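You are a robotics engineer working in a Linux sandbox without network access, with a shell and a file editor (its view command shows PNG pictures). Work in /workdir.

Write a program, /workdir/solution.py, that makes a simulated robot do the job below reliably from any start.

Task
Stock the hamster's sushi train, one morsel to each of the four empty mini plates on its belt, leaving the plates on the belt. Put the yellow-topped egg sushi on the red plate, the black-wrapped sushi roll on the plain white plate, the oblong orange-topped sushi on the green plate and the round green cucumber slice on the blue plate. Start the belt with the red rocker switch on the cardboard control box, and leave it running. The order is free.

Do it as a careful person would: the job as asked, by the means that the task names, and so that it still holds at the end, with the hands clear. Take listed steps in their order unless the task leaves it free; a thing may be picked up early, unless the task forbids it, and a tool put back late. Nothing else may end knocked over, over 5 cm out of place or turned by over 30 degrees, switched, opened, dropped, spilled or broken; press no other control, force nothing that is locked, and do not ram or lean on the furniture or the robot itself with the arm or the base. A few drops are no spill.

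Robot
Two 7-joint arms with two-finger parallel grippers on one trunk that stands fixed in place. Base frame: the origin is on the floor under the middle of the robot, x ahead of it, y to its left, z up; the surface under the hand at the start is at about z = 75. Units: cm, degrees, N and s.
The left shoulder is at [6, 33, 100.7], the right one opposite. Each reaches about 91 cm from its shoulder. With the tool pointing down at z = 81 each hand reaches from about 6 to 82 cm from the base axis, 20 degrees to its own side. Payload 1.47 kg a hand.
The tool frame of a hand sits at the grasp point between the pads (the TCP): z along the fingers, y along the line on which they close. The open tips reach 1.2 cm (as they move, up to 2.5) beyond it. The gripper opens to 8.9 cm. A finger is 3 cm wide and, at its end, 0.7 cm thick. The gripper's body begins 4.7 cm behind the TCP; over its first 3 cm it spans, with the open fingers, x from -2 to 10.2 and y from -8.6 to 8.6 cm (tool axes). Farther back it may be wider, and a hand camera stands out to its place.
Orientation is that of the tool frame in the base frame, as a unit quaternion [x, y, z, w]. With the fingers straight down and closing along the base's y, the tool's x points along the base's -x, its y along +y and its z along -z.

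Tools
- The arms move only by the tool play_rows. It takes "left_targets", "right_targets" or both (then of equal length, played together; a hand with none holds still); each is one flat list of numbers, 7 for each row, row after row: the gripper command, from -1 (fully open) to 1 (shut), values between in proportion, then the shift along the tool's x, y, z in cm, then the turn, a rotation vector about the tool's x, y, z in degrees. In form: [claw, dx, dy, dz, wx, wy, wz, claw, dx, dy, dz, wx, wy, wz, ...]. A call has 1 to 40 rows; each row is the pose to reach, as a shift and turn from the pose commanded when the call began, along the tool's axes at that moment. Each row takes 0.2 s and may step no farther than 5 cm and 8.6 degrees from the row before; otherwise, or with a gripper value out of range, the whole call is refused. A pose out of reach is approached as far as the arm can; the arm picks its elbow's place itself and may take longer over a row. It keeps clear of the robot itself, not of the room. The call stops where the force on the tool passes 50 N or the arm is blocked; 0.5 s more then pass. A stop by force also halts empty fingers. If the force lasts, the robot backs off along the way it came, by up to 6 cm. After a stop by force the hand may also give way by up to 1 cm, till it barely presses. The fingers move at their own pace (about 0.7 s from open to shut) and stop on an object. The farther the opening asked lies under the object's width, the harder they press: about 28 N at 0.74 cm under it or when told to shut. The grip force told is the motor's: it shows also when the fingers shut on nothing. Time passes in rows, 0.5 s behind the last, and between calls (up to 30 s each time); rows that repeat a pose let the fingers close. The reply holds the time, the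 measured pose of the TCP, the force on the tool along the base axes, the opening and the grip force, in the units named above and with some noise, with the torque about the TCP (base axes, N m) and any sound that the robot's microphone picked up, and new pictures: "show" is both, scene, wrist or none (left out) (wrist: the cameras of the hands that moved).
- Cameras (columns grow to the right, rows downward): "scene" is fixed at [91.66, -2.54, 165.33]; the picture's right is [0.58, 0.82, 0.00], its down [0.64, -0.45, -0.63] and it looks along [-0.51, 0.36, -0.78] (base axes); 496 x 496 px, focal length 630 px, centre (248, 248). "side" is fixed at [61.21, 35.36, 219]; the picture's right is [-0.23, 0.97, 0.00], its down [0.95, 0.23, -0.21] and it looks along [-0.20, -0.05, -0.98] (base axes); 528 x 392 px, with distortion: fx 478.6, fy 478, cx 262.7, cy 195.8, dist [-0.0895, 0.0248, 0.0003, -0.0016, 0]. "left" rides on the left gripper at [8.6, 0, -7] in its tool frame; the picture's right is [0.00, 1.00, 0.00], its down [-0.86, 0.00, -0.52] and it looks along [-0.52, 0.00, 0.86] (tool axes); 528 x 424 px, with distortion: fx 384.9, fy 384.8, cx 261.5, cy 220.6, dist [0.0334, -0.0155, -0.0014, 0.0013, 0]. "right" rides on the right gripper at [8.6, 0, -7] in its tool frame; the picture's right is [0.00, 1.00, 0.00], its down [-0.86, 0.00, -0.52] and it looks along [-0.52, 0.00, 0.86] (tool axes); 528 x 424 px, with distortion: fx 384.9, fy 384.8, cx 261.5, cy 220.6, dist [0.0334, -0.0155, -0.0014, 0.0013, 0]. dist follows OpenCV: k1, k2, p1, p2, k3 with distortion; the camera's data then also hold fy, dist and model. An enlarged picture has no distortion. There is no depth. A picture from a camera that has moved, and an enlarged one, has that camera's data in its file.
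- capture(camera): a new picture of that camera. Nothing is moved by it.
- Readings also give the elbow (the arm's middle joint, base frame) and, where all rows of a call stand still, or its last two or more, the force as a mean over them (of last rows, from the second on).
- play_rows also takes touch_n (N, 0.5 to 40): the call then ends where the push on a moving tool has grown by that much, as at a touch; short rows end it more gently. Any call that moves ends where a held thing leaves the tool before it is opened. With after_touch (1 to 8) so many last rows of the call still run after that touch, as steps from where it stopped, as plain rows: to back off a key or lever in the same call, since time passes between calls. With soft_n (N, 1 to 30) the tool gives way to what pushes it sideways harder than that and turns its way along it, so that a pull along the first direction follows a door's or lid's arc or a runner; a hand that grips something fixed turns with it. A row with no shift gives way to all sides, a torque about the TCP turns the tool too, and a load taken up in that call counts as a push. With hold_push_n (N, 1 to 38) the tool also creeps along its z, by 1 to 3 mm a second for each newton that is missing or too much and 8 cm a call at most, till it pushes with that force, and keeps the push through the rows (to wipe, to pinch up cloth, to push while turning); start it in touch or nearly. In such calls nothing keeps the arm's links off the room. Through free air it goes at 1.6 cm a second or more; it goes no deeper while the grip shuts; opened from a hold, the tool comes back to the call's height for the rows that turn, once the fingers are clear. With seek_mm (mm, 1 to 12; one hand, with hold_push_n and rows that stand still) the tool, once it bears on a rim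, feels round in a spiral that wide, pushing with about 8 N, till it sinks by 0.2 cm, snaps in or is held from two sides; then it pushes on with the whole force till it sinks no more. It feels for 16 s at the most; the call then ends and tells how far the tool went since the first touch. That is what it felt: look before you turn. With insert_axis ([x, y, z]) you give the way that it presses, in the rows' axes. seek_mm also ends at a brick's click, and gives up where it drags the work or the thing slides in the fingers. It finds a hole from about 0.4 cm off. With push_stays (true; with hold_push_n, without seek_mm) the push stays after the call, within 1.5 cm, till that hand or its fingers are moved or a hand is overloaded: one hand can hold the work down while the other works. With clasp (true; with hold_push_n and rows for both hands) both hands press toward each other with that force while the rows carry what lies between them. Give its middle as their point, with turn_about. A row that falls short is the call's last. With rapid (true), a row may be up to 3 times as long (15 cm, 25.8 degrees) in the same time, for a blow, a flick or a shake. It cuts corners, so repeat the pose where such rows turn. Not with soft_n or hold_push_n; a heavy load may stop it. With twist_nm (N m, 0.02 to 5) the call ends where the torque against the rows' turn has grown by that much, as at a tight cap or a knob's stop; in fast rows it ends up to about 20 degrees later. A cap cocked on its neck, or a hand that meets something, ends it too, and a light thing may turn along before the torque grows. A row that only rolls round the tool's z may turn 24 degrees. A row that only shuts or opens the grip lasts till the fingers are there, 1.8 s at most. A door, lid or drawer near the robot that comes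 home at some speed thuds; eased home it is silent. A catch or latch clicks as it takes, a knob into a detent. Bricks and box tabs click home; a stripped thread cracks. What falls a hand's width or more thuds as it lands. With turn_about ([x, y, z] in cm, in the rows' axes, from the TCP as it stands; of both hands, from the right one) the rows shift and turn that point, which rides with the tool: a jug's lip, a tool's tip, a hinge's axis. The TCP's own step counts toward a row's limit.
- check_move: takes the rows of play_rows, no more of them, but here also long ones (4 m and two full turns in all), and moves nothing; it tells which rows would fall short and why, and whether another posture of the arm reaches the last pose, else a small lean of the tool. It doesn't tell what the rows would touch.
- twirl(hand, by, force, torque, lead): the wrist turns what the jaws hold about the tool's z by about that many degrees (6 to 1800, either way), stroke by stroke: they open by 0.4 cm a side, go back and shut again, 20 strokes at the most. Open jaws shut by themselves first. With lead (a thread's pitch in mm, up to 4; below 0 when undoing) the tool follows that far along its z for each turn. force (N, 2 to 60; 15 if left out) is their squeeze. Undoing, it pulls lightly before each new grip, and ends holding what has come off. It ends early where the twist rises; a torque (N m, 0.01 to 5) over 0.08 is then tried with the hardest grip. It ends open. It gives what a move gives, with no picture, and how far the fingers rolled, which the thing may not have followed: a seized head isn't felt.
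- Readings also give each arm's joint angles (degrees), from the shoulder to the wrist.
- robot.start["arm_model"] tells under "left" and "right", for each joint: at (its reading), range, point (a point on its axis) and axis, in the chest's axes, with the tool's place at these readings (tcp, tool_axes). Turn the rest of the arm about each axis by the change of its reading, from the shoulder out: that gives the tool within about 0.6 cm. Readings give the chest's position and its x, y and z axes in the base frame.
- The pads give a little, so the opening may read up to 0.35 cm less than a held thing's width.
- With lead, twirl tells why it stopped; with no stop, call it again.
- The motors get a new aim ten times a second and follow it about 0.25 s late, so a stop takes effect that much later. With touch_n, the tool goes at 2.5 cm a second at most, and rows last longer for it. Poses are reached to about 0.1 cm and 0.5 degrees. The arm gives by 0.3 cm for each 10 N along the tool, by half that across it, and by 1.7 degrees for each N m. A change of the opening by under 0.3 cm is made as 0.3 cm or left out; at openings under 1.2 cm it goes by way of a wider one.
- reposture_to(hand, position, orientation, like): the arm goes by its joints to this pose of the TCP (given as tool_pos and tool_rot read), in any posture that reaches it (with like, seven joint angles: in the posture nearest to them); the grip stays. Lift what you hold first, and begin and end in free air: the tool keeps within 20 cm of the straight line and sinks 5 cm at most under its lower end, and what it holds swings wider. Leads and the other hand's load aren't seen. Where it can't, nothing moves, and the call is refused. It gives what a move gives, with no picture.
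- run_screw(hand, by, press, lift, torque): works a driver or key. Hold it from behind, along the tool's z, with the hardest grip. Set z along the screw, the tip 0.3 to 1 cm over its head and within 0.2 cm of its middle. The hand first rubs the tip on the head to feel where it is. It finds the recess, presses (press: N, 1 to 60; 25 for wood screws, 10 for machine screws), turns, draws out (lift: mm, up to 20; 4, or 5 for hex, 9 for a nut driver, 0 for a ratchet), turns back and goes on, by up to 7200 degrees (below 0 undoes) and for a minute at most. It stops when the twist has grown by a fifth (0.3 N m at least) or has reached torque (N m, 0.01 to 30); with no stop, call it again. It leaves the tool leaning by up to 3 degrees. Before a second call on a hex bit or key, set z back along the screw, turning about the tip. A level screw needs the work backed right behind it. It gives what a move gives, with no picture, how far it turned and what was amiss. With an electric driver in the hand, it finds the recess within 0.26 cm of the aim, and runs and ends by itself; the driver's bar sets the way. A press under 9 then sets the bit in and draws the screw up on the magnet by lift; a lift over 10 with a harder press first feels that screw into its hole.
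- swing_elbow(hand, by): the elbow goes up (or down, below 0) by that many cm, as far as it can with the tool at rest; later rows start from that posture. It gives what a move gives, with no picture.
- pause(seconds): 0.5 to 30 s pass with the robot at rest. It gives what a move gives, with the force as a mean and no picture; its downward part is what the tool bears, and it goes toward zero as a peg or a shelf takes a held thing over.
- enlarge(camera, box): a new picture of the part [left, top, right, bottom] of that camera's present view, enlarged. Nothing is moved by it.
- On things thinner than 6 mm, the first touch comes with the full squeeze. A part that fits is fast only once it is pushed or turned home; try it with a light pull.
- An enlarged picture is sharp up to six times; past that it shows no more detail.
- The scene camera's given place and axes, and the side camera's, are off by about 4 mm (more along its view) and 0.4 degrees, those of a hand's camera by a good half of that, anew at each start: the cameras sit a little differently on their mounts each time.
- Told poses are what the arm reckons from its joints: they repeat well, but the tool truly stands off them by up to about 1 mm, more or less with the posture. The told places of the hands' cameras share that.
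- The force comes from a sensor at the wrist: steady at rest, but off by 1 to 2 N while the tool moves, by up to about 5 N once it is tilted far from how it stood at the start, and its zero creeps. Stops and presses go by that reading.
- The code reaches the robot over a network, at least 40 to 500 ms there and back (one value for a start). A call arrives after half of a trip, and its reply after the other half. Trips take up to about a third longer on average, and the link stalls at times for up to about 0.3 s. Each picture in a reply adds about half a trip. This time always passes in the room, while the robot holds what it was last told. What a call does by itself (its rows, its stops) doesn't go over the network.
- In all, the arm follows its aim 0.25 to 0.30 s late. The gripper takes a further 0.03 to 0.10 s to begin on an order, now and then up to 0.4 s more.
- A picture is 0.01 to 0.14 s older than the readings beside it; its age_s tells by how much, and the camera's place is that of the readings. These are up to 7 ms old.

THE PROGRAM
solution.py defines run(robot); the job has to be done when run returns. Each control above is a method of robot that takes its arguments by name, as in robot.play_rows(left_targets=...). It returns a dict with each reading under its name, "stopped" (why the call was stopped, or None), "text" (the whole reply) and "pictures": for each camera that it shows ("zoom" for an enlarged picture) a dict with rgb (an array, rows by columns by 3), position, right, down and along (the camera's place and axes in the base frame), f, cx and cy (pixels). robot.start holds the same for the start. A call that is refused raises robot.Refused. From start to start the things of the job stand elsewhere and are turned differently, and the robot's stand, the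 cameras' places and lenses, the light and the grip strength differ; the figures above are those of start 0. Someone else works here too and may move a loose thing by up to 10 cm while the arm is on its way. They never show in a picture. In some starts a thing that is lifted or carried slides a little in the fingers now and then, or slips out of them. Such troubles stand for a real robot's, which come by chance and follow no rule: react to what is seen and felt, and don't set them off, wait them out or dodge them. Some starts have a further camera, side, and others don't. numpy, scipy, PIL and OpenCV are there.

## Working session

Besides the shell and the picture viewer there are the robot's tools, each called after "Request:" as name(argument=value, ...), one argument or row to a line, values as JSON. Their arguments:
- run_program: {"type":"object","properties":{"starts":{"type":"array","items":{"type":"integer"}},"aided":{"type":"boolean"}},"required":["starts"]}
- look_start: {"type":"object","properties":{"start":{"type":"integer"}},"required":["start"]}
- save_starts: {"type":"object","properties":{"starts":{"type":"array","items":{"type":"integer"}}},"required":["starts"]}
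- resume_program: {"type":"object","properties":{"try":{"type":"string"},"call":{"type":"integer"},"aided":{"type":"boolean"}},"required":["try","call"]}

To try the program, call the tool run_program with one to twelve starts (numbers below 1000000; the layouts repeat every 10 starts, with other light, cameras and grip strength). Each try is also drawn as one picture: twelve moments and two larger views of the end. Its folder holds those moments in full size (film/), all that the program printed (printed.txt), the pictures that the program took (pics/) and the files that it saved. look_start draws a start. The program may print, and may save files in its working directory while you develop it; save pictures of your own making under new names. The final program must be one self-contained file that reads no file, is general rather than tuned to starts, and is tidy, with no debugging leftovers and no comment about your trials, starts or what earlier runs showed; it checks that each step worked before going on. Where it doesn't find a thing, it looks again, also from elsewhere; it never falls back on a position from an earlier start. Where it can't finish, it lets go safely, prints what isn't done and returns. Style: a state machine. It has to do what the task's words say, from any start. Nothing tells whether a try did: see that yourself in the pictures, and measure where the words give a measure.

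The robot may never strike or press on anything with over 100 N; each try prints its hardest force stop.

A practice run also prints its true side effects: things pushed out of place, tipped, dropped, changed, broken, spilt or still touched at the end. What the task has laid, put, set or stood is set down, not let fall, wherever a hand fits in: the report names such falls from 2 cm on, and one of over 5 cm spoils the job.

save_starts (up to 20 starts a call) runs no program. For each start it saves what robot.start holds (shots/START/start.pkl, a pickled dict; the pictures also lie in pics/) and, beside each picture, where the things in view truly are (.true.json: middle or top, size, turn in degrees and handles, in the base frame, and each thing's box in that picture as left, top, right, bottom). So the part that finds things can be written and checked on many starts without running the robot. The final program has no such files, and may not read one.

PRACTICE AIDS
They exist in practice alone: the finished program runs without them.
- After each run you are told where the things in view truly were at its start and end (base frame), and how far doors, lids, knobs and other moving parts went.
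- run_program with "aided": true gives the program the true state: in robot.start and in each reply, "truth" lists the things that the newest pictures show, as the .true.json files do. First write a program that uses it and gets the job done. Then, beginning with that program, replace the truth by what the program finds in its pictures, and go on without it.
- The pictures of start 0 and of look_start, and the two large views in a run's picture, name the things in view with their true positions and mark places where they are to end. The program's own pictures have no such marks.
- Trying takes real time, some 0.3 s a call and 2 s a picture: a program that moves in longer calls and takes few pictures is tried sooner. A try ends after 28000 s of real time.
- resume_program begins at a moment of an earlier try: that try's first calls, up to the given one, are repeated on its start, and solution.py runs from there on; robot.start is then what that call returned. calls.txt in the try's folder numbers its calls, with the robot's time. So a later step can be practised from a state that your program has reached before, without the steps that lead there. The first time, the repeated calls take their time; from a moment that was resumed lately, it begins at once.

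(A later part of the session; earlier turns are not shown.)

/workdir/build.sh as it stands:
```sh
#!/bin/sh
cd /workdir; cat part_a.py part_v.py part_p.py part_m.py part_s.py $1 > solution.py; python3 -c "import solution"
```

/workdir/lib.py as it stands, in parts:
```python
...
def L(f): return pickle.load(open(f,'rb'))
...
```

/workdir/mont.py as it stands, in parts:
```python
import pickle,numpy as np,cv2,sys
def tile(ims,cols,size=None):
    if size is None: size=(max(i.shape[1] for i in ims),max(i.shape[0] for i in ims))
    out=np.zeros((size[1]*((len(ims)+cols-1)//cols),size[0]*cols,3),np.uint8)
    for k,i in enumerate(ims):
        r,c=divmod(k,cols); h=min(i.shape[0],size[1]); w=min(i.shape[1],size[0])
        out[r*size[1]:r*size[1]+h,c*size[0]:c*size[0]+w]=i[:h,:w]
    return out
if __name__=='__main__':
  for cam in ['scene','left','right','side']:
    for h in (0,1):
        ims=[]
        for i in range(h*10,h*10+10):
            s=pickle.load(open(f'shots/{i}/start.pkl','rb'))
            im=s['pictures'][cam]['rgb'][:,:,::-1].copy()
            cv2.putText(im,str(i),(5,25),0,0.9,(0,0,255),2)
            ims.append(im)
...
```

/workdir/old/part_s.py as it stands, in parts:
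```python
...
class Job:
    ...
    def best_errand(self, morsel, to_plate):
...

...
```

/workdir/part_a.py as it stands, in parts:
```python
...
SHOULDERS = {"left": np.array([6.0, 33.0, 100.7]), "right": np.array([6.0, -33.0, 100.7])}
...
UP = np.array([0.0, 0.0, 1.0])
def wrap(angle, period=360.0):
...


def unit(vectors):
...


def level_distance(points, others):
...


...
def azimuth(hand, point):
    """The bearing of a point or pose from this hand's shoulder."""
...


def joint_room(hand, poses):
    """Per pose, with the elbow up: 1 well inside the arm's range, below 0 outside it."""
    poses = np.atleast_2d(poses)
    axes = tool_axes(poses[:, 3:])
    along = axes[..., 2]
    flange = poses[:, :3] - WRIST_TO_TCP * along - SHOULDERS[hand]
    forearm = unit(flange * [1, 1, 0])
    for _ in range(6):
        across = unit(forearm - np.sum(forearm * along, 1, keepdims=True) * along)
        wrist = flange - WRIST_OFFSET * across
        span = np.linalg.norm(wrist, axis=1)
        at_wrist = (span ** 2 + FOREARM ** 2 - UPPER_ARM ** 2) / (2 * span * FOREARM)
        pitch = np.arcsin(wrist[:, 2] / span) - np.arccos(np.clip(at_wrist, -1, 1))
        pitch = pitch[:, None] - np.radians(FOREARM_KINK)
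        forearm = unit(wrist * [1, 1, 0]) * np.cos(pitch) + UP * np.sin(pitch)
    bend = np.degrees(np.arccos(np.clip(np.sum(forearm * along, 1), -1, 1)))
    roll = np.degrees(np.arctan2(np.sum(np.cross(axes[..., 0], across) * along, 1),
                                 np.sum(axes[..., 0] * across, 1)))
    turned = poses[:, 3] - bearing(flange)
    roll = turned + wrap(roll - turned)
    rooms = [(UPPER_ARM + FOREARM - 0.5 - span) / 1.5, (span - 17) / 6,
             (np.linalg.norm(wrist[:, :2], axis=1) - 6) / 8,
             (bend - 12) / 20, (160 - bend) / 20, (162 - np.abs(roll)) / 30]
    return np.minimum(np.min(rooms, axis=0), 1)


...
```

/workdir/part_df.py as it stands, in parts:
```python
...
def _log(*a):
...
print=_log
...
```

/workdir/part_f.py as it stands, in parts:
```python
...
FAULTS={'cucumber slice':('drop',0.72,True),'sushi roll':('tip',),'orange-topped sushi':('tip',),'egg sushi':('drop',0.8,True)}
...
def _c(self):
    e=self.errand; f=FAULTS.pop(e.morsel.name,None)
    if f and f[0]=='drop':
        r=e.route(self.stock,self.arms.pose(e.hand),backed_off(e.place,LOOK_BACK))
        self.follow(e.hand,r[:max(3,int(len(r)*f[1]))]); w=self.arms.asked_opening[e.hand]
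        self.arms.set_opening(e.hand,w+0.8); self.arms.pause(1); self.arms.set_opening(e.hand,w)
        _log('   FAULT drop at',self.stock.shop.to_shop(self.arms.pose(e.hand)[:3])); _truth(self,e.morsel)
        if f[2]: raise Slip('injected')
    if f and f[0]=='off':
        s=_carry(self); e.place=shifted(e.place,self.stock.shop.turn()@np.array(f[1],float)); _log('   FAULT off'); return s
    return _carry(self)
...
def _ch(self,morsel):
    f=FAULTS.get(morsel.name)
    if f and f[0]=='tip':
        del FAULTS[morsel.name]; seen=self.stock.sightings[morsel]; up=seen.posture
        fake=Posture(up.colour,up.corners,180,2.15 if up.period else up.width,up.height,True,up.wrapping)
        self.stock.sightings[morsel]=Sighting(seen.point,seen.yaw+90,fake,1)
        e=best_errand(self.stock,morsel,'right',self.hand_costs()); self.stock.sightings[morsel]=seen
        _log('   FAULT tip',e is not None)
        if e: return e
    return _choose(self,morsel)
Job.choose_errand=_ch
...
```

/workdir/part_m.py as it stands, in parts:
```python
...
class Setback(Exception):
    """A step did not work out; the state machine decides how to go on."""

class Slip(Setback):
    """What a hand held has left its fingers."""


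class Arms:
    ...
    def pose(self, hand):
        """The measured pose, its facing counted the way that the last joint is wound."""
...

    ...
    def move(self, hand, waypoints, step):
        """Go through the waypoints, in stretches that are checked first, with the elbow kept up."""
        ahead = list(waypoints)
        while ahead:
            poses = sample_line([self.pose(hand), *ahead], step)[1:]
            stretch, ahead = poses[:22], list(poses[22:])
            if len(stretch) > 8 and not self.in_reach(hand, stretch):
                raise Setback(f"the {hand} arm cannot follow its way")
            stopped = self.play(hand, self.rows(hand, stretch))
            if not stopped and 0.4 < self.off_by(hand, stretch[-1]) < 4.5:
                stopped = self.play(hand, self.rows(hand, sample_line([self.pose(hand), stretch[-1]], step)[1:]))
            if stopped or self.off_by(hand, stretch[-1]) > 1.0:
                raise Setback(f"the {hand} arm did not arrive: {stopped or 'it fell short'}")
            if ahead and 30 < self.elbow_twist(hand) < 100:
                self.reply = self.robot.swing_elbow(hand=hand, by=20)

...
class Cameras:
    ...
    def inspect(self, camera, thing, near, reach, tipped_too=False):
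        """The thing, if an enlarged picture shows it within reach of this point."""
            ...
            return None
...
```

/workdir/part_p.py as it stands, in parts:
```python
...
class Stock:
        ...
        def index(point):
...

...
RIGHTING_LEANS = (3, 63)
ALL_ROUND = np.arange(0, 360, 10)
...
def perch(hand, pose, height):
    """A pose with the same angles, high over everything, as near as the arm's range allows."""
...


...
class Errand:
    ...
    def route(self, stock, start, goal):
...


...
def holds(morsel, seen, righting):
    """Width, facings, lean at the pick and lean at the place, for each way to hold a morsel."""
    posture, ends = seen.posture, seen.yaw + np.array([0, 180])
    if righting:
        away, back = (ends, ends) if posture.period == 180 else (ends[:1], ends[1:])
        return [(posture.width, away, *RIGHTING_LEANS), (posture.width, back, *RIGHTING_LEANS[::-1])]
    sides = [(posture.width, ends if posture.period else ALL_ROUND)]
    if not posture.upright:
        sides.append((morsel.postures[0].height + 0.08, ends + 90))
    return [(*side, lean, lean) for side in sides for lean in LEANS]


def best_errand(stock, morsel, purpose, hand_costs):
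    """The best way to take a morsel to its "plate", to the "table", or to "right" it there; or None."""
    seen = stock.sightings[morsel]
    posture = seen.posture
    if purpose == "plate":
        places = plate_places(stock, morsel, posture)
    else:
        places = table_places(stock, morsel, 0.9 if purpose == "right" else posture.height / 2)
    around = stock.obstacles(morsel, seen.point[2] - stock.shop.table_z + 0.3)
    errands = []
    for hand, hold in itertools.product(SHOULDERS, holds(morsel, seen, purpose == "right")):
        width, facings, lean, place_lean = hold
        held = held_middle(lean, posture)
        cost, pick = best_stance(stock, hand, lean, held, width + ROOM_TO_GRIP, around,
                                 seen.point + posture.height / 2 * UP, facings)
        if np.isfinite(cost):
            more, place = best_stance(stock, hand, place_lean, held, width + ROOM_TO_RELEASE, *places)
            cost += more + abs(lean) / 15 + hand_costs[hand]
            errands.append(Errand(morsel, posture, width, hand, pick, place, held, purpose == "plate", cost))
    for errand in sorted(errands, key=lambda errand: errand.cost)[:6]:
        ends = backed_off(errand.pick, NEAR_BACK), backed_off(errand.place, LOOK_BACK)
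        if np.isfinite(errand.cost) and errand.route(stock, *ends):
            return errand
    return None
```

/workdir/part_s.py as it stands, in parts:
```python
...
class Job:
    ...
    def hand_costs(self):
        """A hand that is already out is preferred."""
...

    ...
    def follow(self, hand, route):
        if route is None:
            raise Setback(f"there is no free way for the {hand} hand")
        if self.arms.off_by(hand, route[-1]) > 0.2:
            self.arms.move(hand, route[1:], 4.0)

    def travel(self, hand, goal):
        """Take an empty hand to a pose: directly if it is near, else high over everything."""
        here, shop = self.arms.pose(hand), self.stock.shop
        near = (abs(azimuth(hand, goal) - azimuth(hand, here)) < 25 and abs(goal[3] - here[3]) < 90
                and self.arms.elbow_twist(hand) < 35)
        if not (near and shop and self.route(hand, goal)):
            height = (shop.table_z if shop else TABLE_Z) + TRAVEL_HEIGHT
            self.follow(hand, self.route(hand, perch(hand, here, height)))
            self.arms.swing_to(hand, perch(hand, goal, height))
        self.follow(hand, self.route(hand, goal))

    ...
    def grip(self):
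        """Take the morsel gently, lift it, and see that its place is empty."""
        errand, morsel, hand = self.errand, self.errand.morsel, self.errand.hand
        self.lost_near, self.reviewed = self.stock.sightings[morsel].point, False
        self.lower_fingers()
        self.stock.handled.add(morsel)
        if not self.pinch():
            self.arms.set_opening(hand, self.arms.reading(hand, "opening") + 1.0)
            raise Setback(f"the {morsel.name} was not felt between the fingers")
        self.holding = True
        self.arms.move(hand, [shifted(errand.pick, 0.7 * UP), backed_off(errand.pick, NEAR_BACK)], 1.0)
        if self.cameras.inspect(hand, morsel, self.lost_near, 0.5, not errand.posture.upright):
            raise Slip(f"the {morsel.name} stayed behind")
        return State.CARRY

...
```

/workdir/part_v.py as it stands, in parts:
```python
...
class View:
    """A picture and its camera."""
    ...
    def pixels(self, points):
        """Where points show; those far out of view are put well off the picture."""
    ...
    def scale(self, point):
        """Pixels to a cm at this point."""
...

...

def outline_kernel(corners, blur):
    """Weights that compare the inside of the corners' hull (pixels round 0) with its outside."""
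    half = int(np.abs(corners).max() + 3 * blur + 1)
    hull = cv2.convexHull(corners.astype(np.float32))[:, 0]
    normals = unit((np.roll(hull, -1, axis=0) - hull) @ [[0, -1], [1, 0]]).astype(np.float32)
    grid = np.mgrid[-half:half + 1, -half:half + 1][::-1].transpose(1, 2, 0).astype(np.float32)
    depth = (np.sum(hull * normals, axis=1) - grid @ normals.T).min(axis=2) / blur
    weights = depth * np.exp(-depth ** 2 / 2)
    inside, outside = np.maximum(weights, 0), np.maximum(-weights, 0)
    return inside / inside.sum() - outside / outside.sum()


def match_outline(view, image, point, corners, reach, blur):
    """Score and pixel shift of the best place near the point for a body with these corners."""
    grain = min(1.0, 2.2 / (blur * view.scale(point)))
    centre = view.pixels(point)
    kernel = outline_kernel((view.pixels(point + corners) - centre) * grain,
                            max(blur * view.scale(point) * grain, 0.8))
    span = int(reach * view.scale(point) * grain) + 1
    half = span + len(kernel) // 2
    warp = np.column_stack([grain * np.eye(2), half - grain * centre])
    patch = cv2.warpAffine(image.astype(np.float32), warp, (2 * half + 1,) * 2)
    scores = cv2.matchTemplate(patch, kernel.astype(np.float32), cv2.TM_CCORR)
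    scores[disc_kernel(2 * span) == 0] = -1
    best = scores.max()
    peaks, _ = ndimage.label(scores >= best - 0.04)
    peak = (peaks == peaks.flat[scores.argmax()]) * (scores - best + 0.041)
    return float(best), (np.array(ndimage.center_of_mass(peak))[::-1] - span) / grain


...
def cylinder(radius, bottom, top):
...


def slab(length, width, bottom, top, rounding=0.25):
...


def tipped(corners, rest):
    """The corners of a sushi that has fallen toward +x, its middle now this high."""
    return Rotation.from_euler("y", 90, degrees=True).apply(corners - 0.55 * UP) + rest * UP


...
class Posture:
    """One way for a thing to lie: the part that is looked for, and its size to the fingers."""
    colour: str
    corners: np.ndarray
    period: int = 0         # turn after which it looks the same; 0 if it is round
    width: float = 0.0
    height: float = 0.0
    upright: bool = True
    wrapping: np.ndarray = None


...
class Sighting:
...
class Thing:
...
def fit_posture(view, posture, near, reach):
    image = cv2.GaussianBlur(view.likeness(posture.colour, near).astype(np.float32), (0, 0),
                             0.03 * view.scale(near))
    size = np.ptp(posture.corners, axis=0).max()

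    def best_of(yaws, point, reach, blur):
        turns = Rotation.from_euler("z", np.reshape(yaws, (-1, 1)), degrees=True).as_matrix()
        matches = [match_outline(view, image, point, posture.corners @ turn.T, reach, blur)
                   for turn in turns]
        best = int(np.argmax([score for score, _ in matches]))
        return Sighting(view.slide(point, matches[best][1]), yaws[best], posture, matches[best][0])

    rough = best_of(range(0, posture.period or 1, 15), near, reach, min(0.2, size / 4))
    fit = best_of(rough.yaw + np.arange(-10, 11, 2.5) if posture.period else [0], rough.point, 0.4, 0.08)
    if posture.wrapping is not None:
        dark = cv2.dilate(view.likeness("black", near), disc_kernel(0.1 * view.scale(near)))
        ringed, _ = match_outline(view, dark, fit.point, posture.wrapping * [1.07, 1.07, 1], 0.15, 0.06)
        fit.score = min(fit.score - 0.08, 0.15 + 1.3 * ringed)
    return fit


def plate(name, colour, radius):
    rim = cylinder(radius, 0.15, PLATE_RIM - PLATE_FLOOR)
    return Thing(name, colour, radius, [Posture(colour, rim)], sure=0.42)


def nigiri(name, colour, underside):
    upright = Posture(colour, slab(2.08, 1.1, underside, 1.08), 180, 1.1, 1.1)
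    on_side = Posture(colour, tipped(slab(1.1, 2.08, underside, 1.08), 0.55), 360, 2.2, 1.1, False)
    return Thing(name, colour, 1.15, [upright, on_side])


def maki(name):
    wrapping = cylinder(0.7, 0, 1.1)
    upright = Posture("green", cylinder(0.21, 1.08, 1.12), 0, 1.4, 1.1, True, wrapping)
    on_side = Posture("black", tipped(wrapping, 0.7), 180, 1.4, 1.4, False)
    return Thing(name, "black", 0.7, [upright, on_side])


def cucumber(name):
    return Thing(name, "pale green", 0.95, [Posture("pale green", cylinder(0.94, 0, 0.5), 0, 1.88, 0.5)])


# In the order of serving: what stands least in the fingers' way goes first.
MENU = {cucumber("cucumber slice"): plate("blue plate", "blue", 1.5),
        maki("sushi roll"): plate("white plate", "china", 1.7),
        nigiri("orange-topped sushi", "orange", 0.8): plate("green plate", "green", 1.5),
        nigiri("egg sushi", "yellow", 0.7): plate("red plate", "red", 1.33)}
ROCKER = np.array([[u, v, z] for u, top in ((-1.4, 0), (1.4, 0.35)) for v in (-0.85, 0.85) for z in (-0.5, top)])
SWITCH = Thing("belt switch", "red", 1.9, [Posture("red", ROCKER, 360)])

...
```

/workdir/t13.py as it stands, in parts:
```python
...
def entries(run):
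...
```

```bash
cd /workdir && ls runs/016_start16 | head -80; sed -n 1,200p runs/016_start16/log.txt | tail -110 | head -80; grep -n "" runs/016_start16/calls.txt | sed -n 95,140p | cut -c1-200
```

```text
001_scene.pkl
002_side.pkl
003_right.pkl
004_right.pkl
005_right.pkl
006_right.pkl
007_right.pkl
008_scene.pkl
009_scene.pkl
010_scene.pkl
011_scene.pkl
012_scene.pkl
013_right.pkl
014_right.pkl
015_right.pkl
016_right.pkl
017_right.pkl
018_right.pkl
019_right.pkl
020_right.pkl
021_right.pkl
022_right.pkl
023_right.pkl
024_right.pkl
025_right.pkl
026_right.pkl
calls.txt
film
film.png
log.txt
pics
printed.txt
solution.py
   25 plan -> APPROACH cucumber slice right pick [ 52. -38.  78.   0.  10.   0.] place [74. -8. 84. 60. 10.  0.] plate True cost 5.0
       #13 right cucumber slice 0.89 [ 51.99 -37.51  75.  ] yaw 0 d [0.49 0.1 ]
       #14 right cucumber slice 0.86 [ 51.96 -37.5   75.  ] yaw 0 d [-0.03  0.01]
   38 approach -> GRIP 
       feel 2.5 True above goal 1.00 [0.3, 0.3, 0.8]
       grip 1.83 1.85 0.85
       #15 right cucumber slice None near [ 51.96 -37.5   75.  ]
   48 grip -> CARRY 
   FAULT drop at [-18.88 -13.49   9.19]
   TRUTH [{'centre': [55.9, -9.6, 75.8], 'yaw': 22.0, 'tilt': 0, 'foot_top_z': [75.6, 76.1]}]
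Setback in carry: injected
       feel 10 False above goal -0.02 [-0.2, 0.1, 0.1]
       #17 right cucumber slice 0.89 [55.9  -9.59 75.4 ] yaw 0 d [0.09 0.08]
   62 recover -> PLAN 
   62 plan -> APPROACH cucumber slice right pick [ 56. -10.  78. -30.  10.  -0.] place [74. -8. 84. 60. 10.  0.] plate True cost 1.1
       #18 right cucumber slice 0.90 [55.96 -9.6  75.4 ] yaw 0 d [ 0.06 -0.01]
       #19 right cucumber slice 0.85 [55.85 -9.52 75.4 ] yaw 0 d [-0.11  0.08]
   70 approach -> GRIP 
       feel 2.5 True above goal 1.19 [0.5, 0.1, 0.8]
       grip 1.83 1.87 0.55
       #20 right cucumber slice None near [55.85 -9.52 75.4 ]
   80 grip -> CARRY 
       #21 right blue plate 0.65 [73.85 -7.71 80.75] yaw 0 d [-0.24  0.73]
   85 carry -> SET_DOWN 1.87 0.6 [  5.  53.  25.  53. -15.  69. -36.]
       feel 2.0 False above goal -0.04 [0.2, 0.3, 0.5]
   93 set_down -> CHECK_PLACE 
   TRUTH [{'centre': [73.9, -7.7, 81.1], 'yaw': 112.0, 'tilt': 3, 'foot_top_z': [80.8, 81.4]}]
       #22 right cucumber slice 0.74 [73.86 -7.65 80.75] yaw 0 d [0.01 0.06]
   93 check_place -> PLAN 
   FAULT tip True
   93 plan -> APPROACH sushi roll right pick [ 35. -18.  78. -90.   3.  -0.] place [ 48.  13.  78. -30.  63.  -0.] plate False cost 6.2
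       #23 right sushi roll 0.79 [ 35.46 -17.08  75.  ] yaw 0 d [ 0.88 -0.14]
       #24 right sushi roll 0.81 [ 35.46 -16.95  75.  ] yaw 0 d [-0.    0.12]
  113 approach -> GRIP 
       feel 2.5 True above goal 0.96 [0.1, 0.1, 0.9]
       grip 1.35 1.41 0.25
       grip 1.34 1.41 0.00
       grip 1.33 1.32 1.10
       #25 right sushi roll None near [ 35.46 -16.95  75.  ]
  129 grip -> CARRY 
  136 carry -> SET_DOWN 1.32 1.0 [ 67.  53.   8.  80. -67.  84. 135.]
       feel 2.0 False above goal -0.04 [0.0, 0.2, 1.8]
  143 set_down -> CHECK_PLACE 
   TRUTH [{'centre': [48.8, 12.8, 75.7], 'yaw': -120.0, 'tilt': 90, 'foot_top_z': [74.9, 76.5]}]
       #26 right sushi roll None near [49.29 12.53 75.  ]
  143 check_place -> PLAN 
  143 plan -> FIND_MORSELS 
Setback in find_morsels: the right arm cannot follow its way
       feel 10 False above goal -0.01 [0.1, 0.5, 0.2]
  147 recover -> PLAN 
  147 plan -> FIND_MORSELS 
Setback in find_morsels: the right arm cannot follow its way
       feel 10 False above goal 0.00 [0.1, 0.3, 0.0]
  150 recover -> PLAN 
  150 plan -> FIND_MORSELS 
Setback in find_morsels: the right arm cannot follow its way
       feel 10 False above goal 0.02 [0.0, 0.1, 0.5]
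  154 recover -> PLAN 
  154 plan -> FIND_MORSELS 
Setback in find_morsels: the right arm cannot follow its way
       feel 10 False above goal -2.58 [0.1, 0.2, 0.3]
  156 recover -> PLAN 
  156 plan -> FIND_MORSELS 
Setback in find_morsels: the right arm cannot follow its way
       feel 10 False above goal -3.99 [-0.1, 0.2, 0.3]
  158 recover -> PLAN 
  158 plan -> FIND_MORSELS 
Setback in find_morsels: the right arm cannot follow its way
       feel 10 False above goal -4.00 [0.1, 0.3, 0.2]
  160 recover -> PLAN 
  160 plan -> FIND_MORSELS 
Setback in find_morsels: the right arm cannot follow its way
       feel 10 False above goal -4.00 [-0.2, 0.0, 0.3]
  162 recover -> PLAN 
  162 plan -> FIND_MORSELS 
Setback in find_morsels: the right arm cannot follow its way
       feel 10 False above goal -4.00 [0.1, 0.1, 0.4]
  164 recover -> PLAN 
  164 plan -> FIND_MORSELS 
Setback in find_morsels: the right arm cannot follow its way
95:95 122.6 s play_rows
96:96 123.7 s play_rows
97:97 124.8 s pause
98:98 125.8 s play_rows
99:99 126.8 s play_rows
100:100 127.9 s pause
101:101 129.3 s play_rows
102:102 129.4 s enlarge
103:103 129.6 s check_move
104:104 134.8 s play_rows
105:105 136.3 s play_rows
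106:106 136.3 s check_move
107:107 138.0 s play_rows
108:108 140.0 s play_rows
109:109 141.1 s play_rows
110:110 143.1 s play_rows
111:111 143.2 s capture
112:112 143.3 s capture
113:113 143.4 s enlarge
114:114 143.7 s check_move
115:115 144.8 s pause
116:116 147.0 s play_rows
117:117 147.1 s check_move
118:118 148.2 s pause
119:119 150.4 s play_rows
120:120 150.5 s check_move
121:121 151.6 s pause
122:122 153.8 s play_rows
123:123 153.9 s check_move
124:124 155.0 s pause
125:125 156.3 s play_rows
126:126 156.4 s check_move
127:127 157.5 s pause
128:128 158.3 s play_rows
129:129 158.4 s check_move
130:130 159.5 s pause
131:131 160.3 s play_rows
132:132 160.4 s check_move
133:133 161.5 s pause
134:134 162.3 s play_rows
135:135 162.4 s check_move
136:136 163.5 s pause
137:137 164.3 s play_rows
138:138 164.6 s check_move
139:139 165.7 s pause
140:140 166.5 s play_rows
```

```bash
cd /workdir && python3 -c "
import pickle
s=pickle.load(open('shots/0/start.pkl','rb'))
import pprint
pprint.pprint(s['arm_model']['right'],width=200)
for n in ('runs/016_start16/026_right.pkl','runs/016_start19/042_right.pkl','runs/016_start19/044_left.pkl'):
    p=pickle.load(open(n,'rb')); print({k:v for k,v in p['state'].items() if k.startswith('right') })
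"; cat runs/016_start16/printed.txt | tail -5
```

```text
{'at': [36.14, 12.43, 6.88, 89.96, -1.48, 77.63, -136.86],
 'axis': [[0.0, 0.0, 1.0], [-0.5898, 0.8075, 0.0], [0.1738, 0.127, 0.9766], [-0.68, 0.7328, 0.0258], [0.7124, 0.6686, -0.213], [-0.6842, 0.7293, 0.0005], [0.0005, 0.0012, -1.0]],
 'point': [[6.0, -33.0, 0.0], [6.0, -33.0, 0.0], [11.09, -29.28, 28.61], [14.83, -25.77, 27.49], [40.58, -1.89, 27.77], [40.58, -1.89, 27.77], [46.12, 3.32, 18.08]],
 'range': [[-175.0, 175.0], [-116.0, 118.0], [-175.0, 175.0], [-3.0, 181.0], [-175.0, 175.0], [-95.0, 178.0], [-175.0, 175.0]],
 'slides': [False, False, False, False, False, False, False],
 'tcp': [46.13, 3.34, 3.1],
 'tool_axes': [[-1.0, -0.0007, -0.0005], [-0.0007, 1.0, 0.0012], [0.0005, 0.0012, -1.0]]}
{'right_tool_pos': [42.73, 16.31, 81.02], 'right_tool_rot': [0.823, -0.225, 0.503, 0.135], 'right_wrist_force': [0.2, 0.5, 0.6], 'right_wrist_torque': [0.02, 0.09, -0.08], 'right_opening': 2.11, 'right_grasp_force': 0.0, 'right_joint angles': [67.7, 53.0, 7.3, 79.3, -66.3, 84.1, 134.7], 'right_elbow': [15.39, -8.2, 114.22], "right joints allow a turn about the tool's z of": [40.0, -310.0]}
{'right_tool_pos': [41.8, 26.73, 80.99], 'right_tool_rot': [0.854, 0.0, 0.52, -0.003], 'right_wrist_force': [0.4, -0.5, 0.1], 'right_wrist_torque': [0.02, 0.04, 0.06], 'right_opening': 2.11, 'right_grasp_force': 0.1, 'right_joint angles': [88.8, 53.5, -22.6, 84.3, -64.4, 48.2, 124.6], 'right_elbow': [8.6, -6.61, 114.2], "right joints allow a turn about the tool's z of": [50.0, -300.0]}
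{'right_tool_pos': [41.85, 26.78, 82.31], 'right_tool_rot': [0.854, 0.001, 0.52, -0.003], 'right_wrist_force': [0.2, -0.5, -0.3], 'right_wrist_torque': [0.02, 0.0, 0.06], 'right_opening': 2.11, 'right_grasp_force': 0.1, 'right_joint angles': [88.8, 51.9, -22.5, 84.8, -64.2, 48.7, 123.4], 'right_elbow': [8.47, -7.01, 114.9], 'right hand out of reach, approached as far as the arm can': 'row 2 (row 2: the arm would meet the other arm; short by 0.6 cm and 0.0 degrees)', "right joints allow a turn about the tool's z of": [80.0, -300.0]}
```

```bash
cd /workdir && cat t15.py show.py | head -60; cat > t18.py <<'E'
import sys,pickle,glob,numpy as np,cv2
from PIL import Image
ims=[]
for a in sys.argv[1:]:
    run,n=a.split('#'); f=glob.glob(f'runs/{run[:3]}_start{run[3:]}/{int(n):03d}_*.pkl')[0]
    p=pickle.load(open(f,'rb')); im=cv2.resize(p['rgb'],None,fx=330/p['rgb'].shape[0],fy=330/p['rgb'].shape[0],interpolation=cv2.INTER_AREA)
    im=np.ascontiguousarray(im); cv2.putText(im,a,(4,14),0,0.5,(255,0,0),1); 
    o=np.zeros((330,412,3),np.uint8); o[:,:min(412,im.shape[1])]=im[:,:412]; ims.append(o)
while len(ims)%3: ims.append(ims[0]*0)
Image.fromarray(np.vstack([np.hstack(ims[i:i+3]) for i in range(0,len(ims),3)])).save('v/a.png')
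E
python3 t18.py 01616#26 01619#36 01619#38 01619#39 01619#40 01619#42
```

```text
from t13 import *
from mont import tile
import sys
a=[];b=[]
for spec in sys.argv[1:]:
    run,n=spec.split('#'); run=glob.glob(f'runs/{run[:3]}_start{run[3:]}')[0][5:]
    n,cam,name,sc,P=[e for e in entries(run) if e[0]==int(n)][0]
    th=[t for t in [*MENU,*MENU.values(),SWITCH] if t.name==name][0]
    v=View(L(f'runs/{run}/{n:03d}_{cam}.pkl')); f=fit_posture(v,th.postures[0],P,1.5)
    c=v.pixels(f.point); r=int(2.6*v.scale(P)); cut=lambda im:cv2.resize(cv2.getRectSubPix(im,(2*r,2*r),tuple(c)),(210,210),interpolation=cv2.INTER_AREA)
    a.append(cut(draw(v,f))); b.append(cut(cv2.cvtColor((v.likeness(th.postures[0].colour,P)*255).astype('u1'),cv2.COLOR_GRAY2BGR)))
    cv2.putText(a[-1],'%s %.2f'%(spec,f.score),(3,14),0,0.45,(255,0,255),1)
rows=[]
for i in range(0,len(a),6): pad=[a[0]*0]*(6-len(a[i:i+6])); rows+=a[i:i+6]+pad+b[i:i+6]+pad
cv2.imwrite('v/a.png',tile(rows,6))
import sys,pickle,cv2,numpy as np
from mont import tile
# show.py out cols scale files...
out,cols,sc=sys.argv[1],int(sys.argv[2]),float(sys.argv[3])
ims=[]
for f in sys.argv[4:]:
    im=pickle.load(open(f,'rb'))['rgb'][:,:,::-1].copy() if f.endswith('pkl') else cv2.imread(f)
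    if sc!=1: im=cv2.resize(im,None,fx=sc,fy=sc,interpolation=cv2.INTER_CUBIC if sc>1 else cv2.INTER_AREA)
    cv2.putText(im,f.split('/')[-1][:-4],(5,15),0,0.5,(255,0,255),1)
    ims.append(im)
cv2.imwrite(out,tile(ims,cols))
```

View /workdir/v/a.png

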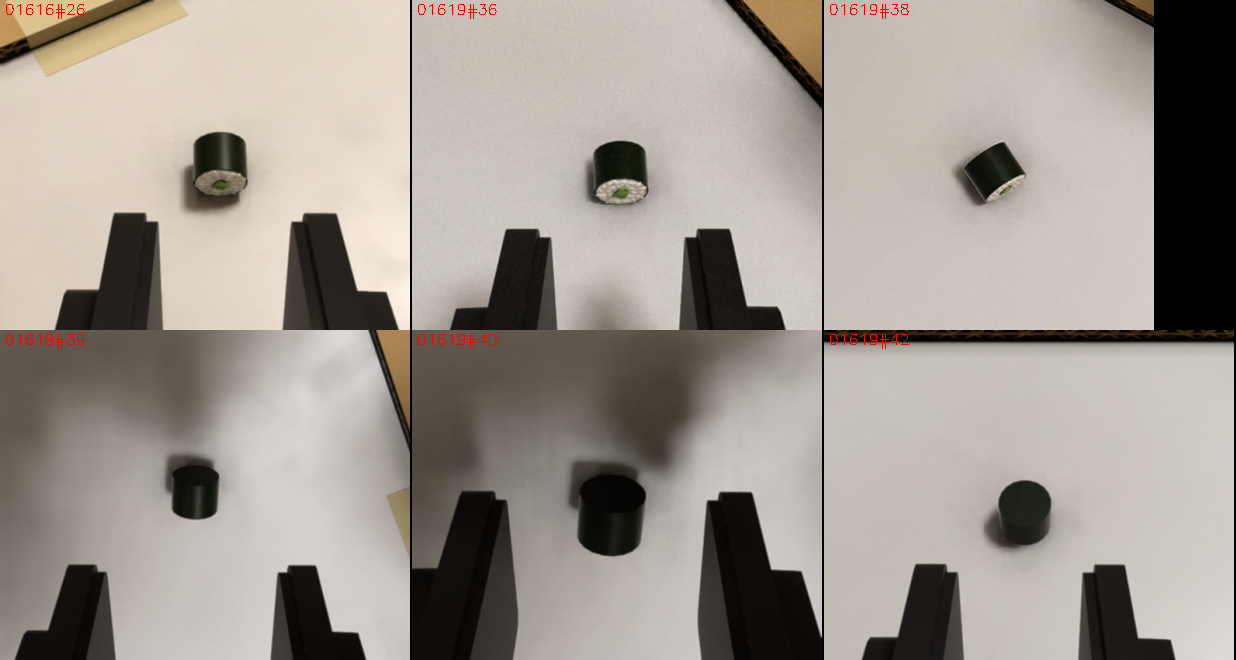

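```bash
cd /workdir && cp part_*.py old/ && python3 - <<'E'
import re
def sub(f,a,b):
    s=open(f).read(); assert s.count(a)==1,(f,a,s.count(a)); open(f,'w').write(s.replace(a,b))
# other arm
sub('part_a.py','''    roll = turned + wrap(roll - turned)
''','''    roll = turned + wrap(roll - turned)
    other, arm = np.array([0, -2 * SHOULDERS[hand][1]]), (flange - 6 * along)[:, :2]
    nearest = arm * np.clip(arm @ other / np.sum(arm * arm, 1), 0, 1)[:, None]
''')
sub('part_a.py','''             (np.linalg.norm(wrist[:, :2], axis=1) - 6) / 8,
''','''             (level_distance(wrist, [0, 0]) - 6) / 8, (level_distance(nearest, other) - 21) / 8,
''')
sub('part_m.py','''class Slip(Setback):''','''class NoWay(Setback):
    """A move was not made, as there is no way for it that the arm can follow."""


class Slip(Setback):''')
sub('part_m.py','raise Setback(f"the {hand} arm cannot follow its way")','raise NoWay(f"the {hand} arm cannot follow its way")')
sub('part_s.py','raise Setback(f"there is no free way for the {hand} hand")','raise NoWay(f"there is no free way for the {hand} hand")')
sub('part_s.py','''    def travel(self, hand, goal):''','''    def climb(self, hand, height):
        """Take a hand up over everything, straightening it if the arm cannot follow otherwise."""
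        here = self.arms.pose(hand)
        for angles in (here[3:], [here[3], 0, 0], [azimuth(hand, here), 0, 0]):
            with contextlib.suppress(NoWay):
                return self.follow(hand, self.route(hand, perch(hand, np.r_[here[:3], angles], height)))
        raise NoWay(f"the {hand} hand finds no way up")

    def travel(self, hand, goal):''')
sub('part_s.py','''            self.follow(hand, self.route(hand, perch(hand, here, height)))
''','''            self.climb(hand, height)
''')
# cover model
s=open('part_v.py').read()
a=s.index('def outline_kernel'); b=s.index('    span = int(reach')
s=s[:a]+'''def outline_kernel(blur, corners, cover=None):
    """Weights that compare the inside of the corners' hull, less the cover's, with its outside."""
    half = int(np.abs(corners).max() + 3 * blur + 1)
    grid = np.mgrid[-half:half + 1, -half:half + 1][::-1].transpose(1, 2, 0).astype(np.float32)

    def depth_in(pixels):
        hull = cv2.convexHull(pixels.astype(np.float32))[:, 0]
        normals = unit((np.roll(hull, -1, axis=0) - hull) @ [[0, -1], [1, 0]]).astype(np.float32)
        return (np.sum(hull * normals, axis=1) - grid @ normals.T).min(axis=2) / blur

    depth = depth_in(corners) if cover is None else np.minimum(depth_in(corners), -depth_in(cover))
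    weights = depth * np.exp(-depth ** 2 / 2)
    inside, outside = np.maximum(weights, 0), np.maximum(-weights, 0)
    return inside / max(inside.sum(), 0.1 * outside.sum()) - outside / outside.sum()


def match_outline(view, image, point, reach, blur, corners, cover=None):
    """Score and pixel shift of the best place near the point for a body with these corners."""
    grain = min(1.0, 2.2 / (blur * view.scale(point)))
    centre = view.pixels(point)
    covered = cover is not None and (cover.mean(axis=0) - corners.mean(axis=0)) @ (view.eye - point) > 0
    outlines = [(view.pixels(point + part) - centre) * grain for part in (corners, cover)[:1 + covered]]
    kernel = outline_kernel(max(blur * view.scale(point) * grain, 0.8), *outlines)
'''+s[b:]
open('part_v.py','w').write(s)
sub('part_v.py','''def tipped(corners, rest):
    """The corners of a sushi that has fallen toward +x, its middle now this high."""
    return Rotation.from_euler("y", 90, degrees=True).apply(corners - 0.55 * UP) + rest * UP
''','''def toppled(parts, tilt, height):
    """The parts of a sushi that has fallen toward +x by this angle, and now stands this high."""
    fall = Rotation.from_euler("y", tilt, degrees=True)
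    return [fall.apply(part - 0.55 * UP) + height / 2 * UP for part in parts]
''')
sub('part_v.py','''    """One way for a thing to lie: the part that is looked for, and its size to the fingers."""
    colour: str
    corners: np.ndarray
''','''    """One way for a thing to lie: what is looked for, and its size to the fingers."""
    colour: str
    parts: list             # the corners of its coloured part, and of one that may cover it
''')
sub('part_v.py','np.ptp(posture.corners, axis=0)','np.ptp(posture.parts[0], axis=0)')
sub('part_v.py','''        matches = [match_outline(view, image, point, posture.corners @ turn.T, reach, blur)
                   for turn in turns]''','''        matches = [match_outline(view, image, point, reach, blur, *(part @ turn.T for part in posture.parts))
                   for turn in turns]''')
sub('part_v.py','fit.point, posture.wrapping * [1.07, 1.07, 1], 0.15, 0.06)','fit.point, 0.15, 0.06, posture.wrapping * [1.07, 1.07, 1])')
sub('part_v.py','[Posture(colour, rim)]','[Posture(colour, [rim])]')
s=open('part_v.py').read()
a=s.index('def nigiri'); b=s.index('# In the order of serving')
s=s[:a]+'''def nigiri(name, colour, underside):
    topping_and_rice = slab(1.1, 2.08, underside, 1.08), slab(0.95, 1.9, 0.05, underside)
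    return Thing(name, colour, 1.15, [
        Posture(colour, [slab(2.08, 1.1, underside, 1.08)], 180, 1.1, 1.1),
        Posture(colour, toppled(topping_and_rice, 90, 1.1), 360, 2.2, 1.1, False),
        Posture(colour, toppled(topping_and_rice, 180, 1.1), 180, 2.2, 1.1, False)])


def maki(name):
    wrapping, rice = cylinder(0.7, 0, 1.1), cylinder(0.68, 1.1, 1.12)
    return Thing(name, "black", 0.7, [
        Posture("green", [cylinder(0.21, 1.08, 1.12)], 0, 1.4, 1.1, True, wrapping),
        Posture("black", toppled((wrapping, rice), 90, 1.4), 360, 1.4, 1.4, False),
        Posture("black", [wrapping], 0, 1.4, 1.1, False)])


def cucumber(name):
    return Thing(name, "pale green", 0.95, [Posture("pale green", [cylinder(0.94, 0, 0.5)], 0, 1.88, 0.5)])


'''+s[b:]
s=s.replace('Posture("red", ROCKER, 360)','Posture("red", [ROCKER], 360)')
open('part_v.py','w').write(s)
sub('part_p.py','''    posture, ends = seen.posture, seen.yaw + np.array([0, 180])
    if righting:
        away, back = (ends, ends) if posture.period == 180 else (ends[:1], ends[1:])
        return [(posture.width, away, *RIGHTING_LEANS), (posture.width, back, *RIGHTING_LEANS[::-1])]
    sides = [(posture.width, ends if posture.period else ALL_ROUND)]
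    if not posture.upright:
''','''    posture = seen.posture
    ends = seen.yaw + np.array([0, 180]) if posture.period else ALL_ROUND
    if righting:
        away, back = (ends[:1], ends[1:]) if posture.period == 360 else (ends, ends)
        return [(posture.width, away, *RIGHTING_LEANS), (posture.width, back, *RIGHTING_LEANS[::-1])]
    sides = [(posture.width, ends)]
    if posture.period and not posture.upright:
''')
sub('part_f.py','up.colour,up.corners','up.colour,up.parts')
E
./build.sh; cat t13.py lib.py t14.py | head -80
```

```text
from lib import *
import re
# replay inspections of the dev logs: plates under morsels, cucumber thresholds, switch
def entries(run):
    for l in open(f'runs/{run}/log.txt'):
        m=re.match(r'\s+#(\d+) (\w+) (.+?) (None near|[\d.]+(?: TIPPED)?) \[([^\]]+)\]',l)
        if m: yield int(m[1]),m[2],m[3],m[4],np.array(m[5].split(),float)
if __name__=='__main__':
  for run in ['010_start20','010_start23']:
    for n,cam,name,sc,P in entries(run):
        v=View(L(f'runs/{run}/{n:03d}_{cam}.pkl'))
        m=[m for m in MENU if m.name==name]
        if m and P[2]>80 and sc!='None near' and n<70:
            f=fit_posture(v,MENU[m[0]].postures[0],P,1.5); print(run[-2:],n,cam,name[:4],sc,'plate %.2f'%f.score,(f.point-P)[:2],end=' | ')
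            if name[0]=='c':
                for s in (0.17,0.12,0.09):
                    HUES['pale green']=(62,150,s); f=fit_posture(v,m[0].postures[0],P,1.5); print('%.2f'%f.score,(f.point-P)[:2],end=' ')
                HUES['pale green']=(62,150,0.17)
            print()
        if name=='belt switch':
            def score(x):
                c=np.array([[u,vv*x[3],z] for u,zs in((-x[4],(x[0],x[1])),(x[4],(x[0],x[2]))) for z in zs for vv in(-1,1)])
                return fit_posture(v,Posture('red',c,180),P,1.0)
            for x in [(-.4,.1,.1,.95,1.6),(-.55,0,.4,.95,1.6),(-.55,0,.4,.8,1.5),(-.55,0,.4,.85,1.4),(-.55,-.1,.4,.75,1.4),(-.4,0,.4,.8,1.4),(-.4,0,.4,.7,1.3)]:
                f=score(x); print(run[-2:],x,'%.2f'%f.score,f.point,f.yaw)
import pickle,glob,json,time
exec(''.join(open('/workdir/part_%s.py'%k).read() for k in 'avpms'))
np.set_printoptions(suppress=True,precision=2,linewidth=200)
def L(f): return pickle.load(open(f,'rb'))
TN=dict(zip(['cucumber slice','mini sushi roll','carrot mini sushi','egg mini sushi','blue mini plate','white mini plate','green mini plate','red mini plate'],[*MENU,*MENU.values()]))
SN=dict(egg='egg mini sushi',roll='mini sushi roll',carrot='carrot mini sushi',cucumber='cucumber slice')
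def draw(v,fit,col=(255,0,255)):
    im=v.rgb[:,:,::-1].copy(); c=v.pixels(fit.point+Rotation.from_euler('z',fit.yaw,degrees=True).apply(fit.posture.corners))
    cv2.polylines(im,[cv2.convexHull(c.round().astype('i4'))],True,col,1); return im
from t3 import station
def trueshop(i):
    o,R=station(i%10); return Shop(o,float(np.degrees(np.arctan2(R[1,0],R[0,0]))))
def handof(p):
    st=p['state']; h=min(SHOULDERS,key=lambda h:np.linalg.norm(np.array(st[h+'_tool_pos'])-p['position']))
    return h,np.array(st[h+'_tool_pos']),Rotation.from_quat(st[h+'_tool_rot']),st[h+'_opening']
from t13 import *
import sys
# re-score all logged inspections with the present vision code
rows={}
for run in sorted(sum([glob.glob('runs/'+a+'*') for a in sys.argv[1:]],[])):
    run=run[5:]
    for n,cam,name,sc,P in entries(run):
        th=[t for t in [*MENU,*MENU.values(),SWITCH] if t.name==name][0]
        v=View(L(f'runs/{run}/{n:03d}_{cam}.pkl'))
        f=fit_posture(v,th.postures[0],P,1.0)
        rows.setdefault((name,sc=='None near'),[]).append((round(f.score,2),run[:3]+run[9:]+'#%d'%n))
for k,r in sorted(rows.items()):
    r.sort(reverse=k[1]); print(k,len(r),r[:5])
```

```bash
cd /workdir && sed -i 's/fit.posture.corners/fit.posture.parts[0]/' lib.py && cat > t19.py <<'E'
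from t13 import *
import sys
from multiprocessing import Pool
# scores of every posture in all logged morsel inspections
def one(a):
    run,n,cam,name,sc,P=a
    th=[t for t in MENU if t.name==name][0]
    v=View(L(f'runs/{run}/{n:03d}_{cam}.pkl')); t=time.process_time()
    fs=[fit_posture(v,p,P,1.5) for p in th.postures]
    return run[:3]+run[9:]+'#%d'%n,cam,name,sc,[round(f.score,2) for f in fs],[round(float(f.yaw)) for f in fs],time.process_time()-t
jobs=[(run[5:],*e) for run in sorted(sum([glob.glob('runs/'+a+'*') for a in sys.argv[2:]],[])) for e in entries(run[5:]) if e[2] in [m.name for m in MENU][1:]]
R=Pool(8).map(one,jobs)
print('max time',max(r[-1] for r in R))
for r in R:
    s=r[4]; odd=('TIPPED' in r[3]) or (r[3]=='None near' and max(s)>0.42) or (r[3]!='None near' and max(s[1:])>s[0]+float(sys.argv[1]))
    if odd: print(*r[:-1])
E
nproc; python3 t19.py 0.0 011 013 014 015 016
```

```text
2
max time 0.16568514
01121#20 left sushi roll None near [0.12, 0.58, 0.4] [0, 20, 0]
01121#25 left orange-topped sushi None near [0.57, 0.38, 0.0] [175, 192, 0]
01124#11 scene orange-topped sushi 0.63 [0.63, 0.62, 0.64] [75, 165, 165]
01124#20 left sushi roll None near [0.33, 0.61, 0.41] [0, 48, 0]
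01124#30 left egg sushi None near [0.31, 0.44, 0.0] [10, 232, 128]
01126#20 right sushi roll None near [-0.08, 0.57, 0.4] [0, 198, 0]
01126#25 left orange-topped sushi None near [0.53, 0.36, 0.0] [5, 172, 20]
01126#30 left egg sushi None near [0.56, 0.44, 0.0] [-2, 85, 60]
01133#21 right sushi roll None near [-0.08, 0.61, 0.38] [0, 92, 0]
01322#20 left sushi roll None near [0.07, 0.45, 0.17] [0, 10, 0]
01322#26 left orange-topped sushi None near [0.32, 0.52, 0.49] [95, 170, 8]
01325#20 left sushi roll None near [-0.08, 0.56, 0.4] [0, 190, 0]
01325#30 left egg sushi None near [0.39, 0.43, 0.0] [160, 145, 140]
01327#20 left sushi roll None near [0.1, 0.47, 0.32] [0, 305, 0]
01327#25 left orange-topped sushi None near [0.51, 0.37, 0.0] [150, 170, 0]
01328#12 scene egg sushi 0.84 [0.84, 0.86, 0.6] [78, 350, 168]
01328#20 left sushi roll None near [-0.04, 0.5, 0.3] [0, 32, 0]
01329#20 left sushi roll None near [0.04, 0.49, 0.3] [0, 5, 0]
01330#27 left sushi roll None near [0.17, 0.48, 0.32] [0, 55, 0]
01412#30 left sushi roll None near [-0.08, 0.45, 0.29] [0, 5, 0]
01412#35 left sushi roll None near [-0.04, 0.47, 0.3] [0, -5, 0]
01417#30 left sushi roll None near [-0.08, 0.45, 0.33] [0, 325, 0]
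01417#35 left sushi roll None near [-0.08, 0.44, 0.35] [0, 12, 0]
01417#63 left egg sushi None near [0.45, 0.36, 0.0] [42, 155, 110]
01519#11 scene sushi roll None near [-0.08, 0.43, 0.23] [0, 270, 0]
01519#32 left sushi roll None near [0.12, 0.45, 0.35] [0, 38, 0]
01519#44 left egg sushi 0.57 TIPPED [0.37, 0.77, 0.13] [30, 298, 25]
01616#25 right sushi roll None near [-0.08, 0.64, 0.51] [0, 350, 0]
01616#26 right sushi roll None near [0.37, 0.64, 0.37] [0, 150, 0]
01619#35 left sushi roll None near [0.08, 0.65, 0.48] [0, 185, 0]
01619#36 left sushi roll None near [0.33, 0.82, 0.44] [0, 242, 0]
01619#38 scene sushi roll 0.52 TIPPED [0.35, 0.79, 0.47] [0, 242, 0]
01619#39 right sushi roll 0.72 TIPPED [0.28, 0.72, 0.71] [0, 248, 0]
01619#40 right sushi roll 0.68 TIPPED [0.3, 0.68, 0.66] [0, 248, 0]
01619#41 right sushi roll None near [-0.08, 0.58, 0.36] [0, 148, 0]
01619#42 right sushi roll 0.71 TIPPED [0.28, 0.72, 0.72] [0, -8, 0]
```

```bash
cd /workdir && python3 - <<'E'
s=open('part_v.py').read()
a='''360, 1.4, 1.4, False),
        Posture("black", [wrapping], 0, 1.4, 1.1, False)])'''
assert a in s
open('part_v.py','w').write(s.replace(a,'360, 1.4, 1.4, False)])'))
s=open('part_p.py').read()
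s=s.replace('''    posture = seen.posture
    ends = seen.yaw + np.array([0, 180]) if posture.period else ALL_ROUND
    if righting:''','''    posture = seen.posture
    ends = seen.yaw + np.array([0, 180]) if posture.period else ALL_ROUND
    if righting:''').replace('if posture.period and not posture.upright:','if not posture.upright:')
open('part_p.py','w').write(s)
E
cat > t20.py <<'E'
from t13 import *
import sys
# after-lift looks: scores at the true reach
out=[]
for run in sorted(sum([glob.glob('runs/'+a+'*') for a in sys.argv[1:]],[])):
    ls=open(run+'/log.txt').read().split('\n'); run=run[5:]
    ids={int(re.match(r'\s+#(\d+)',a)[1]) for a,b in zip(ls[1:],ls) if b.strip().startswith('grip ') and a.strip().startswith('#')}
    for n,cam,name,sc,P in entries(run):
        if n in ids:
            th=[t for t in MENU if t.name==name][0]; v=View(L(f'runs/{run}/{n:03d}_{cam}.pkl'))
            fs=[fit_posture(v,p,P,0.5) for p in th.postures]
            out.append((name,round(fs[0].score,2),round(float(level_distance(fs[0].point,P)),2),[round(f.score,2) for f in fs[1:]],run[:3]+run[9:]+'#%d'%n))
for m in MENU:
    o=[x for x in out if x[0]==m.name]; print(m.name,len(o),sorted(o,key=lambda x:-x[1])[:3],max((x[3],x[4]) for x in o))
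E
python3 t20.py 011 013 014 015 016
```

```text
cucumber slice 20 [('cucumber slice', 0.07, 1.03, [], '01124#15'), ('cucumber slice', 0.06, 0.95, [], '01417#15'), ('cucumber slice', -0.0, 0.41, [], '01121#15')] ([], '01619#30')
sushi roll 18 [('sushi roll', 0.2, 1.0, [0.61], '01124#20'), ('sushi roll', -0.08, 0.0, [0.35], '01121#20'), ('sushi roll', -0.08, 0.0, [0.28], '01126#20')] ([0.61], '01124#20')
orange-topped sushi 15 [('orange-topped sushi', 0.17, 1.07, [0.36, 0.0], '01417#40'), ('orange-topped sushi', 0.16, 1.11, [0.32, 0.0], '01327#25'), ('orange-topped sushi', 0.15, 0.9, [0.29, 0.0], '01412#40')] ([0.36, 0.0], '01417#40')
egg sushi 15 [('egg sushi', 0.23, 1.31, [0.26, 0.0], '01124#30'), ('egg sushi', 0.2, 1.21, [0.0, 0.0], '01327#30'), ('egg sushi', 0.16, 0.89, [0.29, 0.0], '01121#30')] ([0.3, 0.0], '01126#30')
```

```bash
cd /workdir && python3 - <<'E'
def sub(f,a,b):
    s=open(f).read(); assert s.count(a)==1,(f,a,s.count(a)); open(f,'w').write(s.replace(a,b))
sub('part_s.py','''        if self.cameras.inspect(hand, morsel, self.lost_near, 0.5, not errand.posture.upright):
            raise''','''        left = self.cameras.inspect(hand, morsel, self.lost_near, 0.5, not errand.posture.upright)
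        if left and level_distance(left.point, self.lost_near) < 0.7:
            raise''')
sub('part_f.py','''        if e: return e
    return _choose''','''        if len(f)>1: FAULTS[morsel.name]=('flip',)
        if e: return e
    if f and f[0]=='flip':
        del FAULTS[morsel.name]; seen=self.stock.sightings[morsel]
        self.stock.sightings[morsel]=Sighting(seen.point,seen.yaw+180,seen.posture,1)
        e=best_errand(self.stock,morsel,'right',self.hand_costs()); self.stock.sightings[morsel]=seen
        _log('   FAULT flip',e is not None)
        if e: return e
    return _choose''')
sub('part_f.py',"e=self.errand; f=FAULTS.pop(e.morsel.name,None)","e=self.errand; f=FAULTS.pop(e.morsel.name) if FAULTS.get(e.morsel.name,'x')[0] in('drop','off') else None")
import re
s=open('part_f.py').read()
s=re.sub(r"FAULTS=\{.*\}","FAULTS={'sushi roll':('tip',),'orange-topped sushi':('tip',),'egg sushi':('tip',2)}",s,1); open('part_f.py','w').write(s)
E
cat part_d.py part_f.py > part_df.py; ./build.sh part_df.py
```

```text
<stdin>:20: DeprecationWarning: 'count' is passed as positional argument
```

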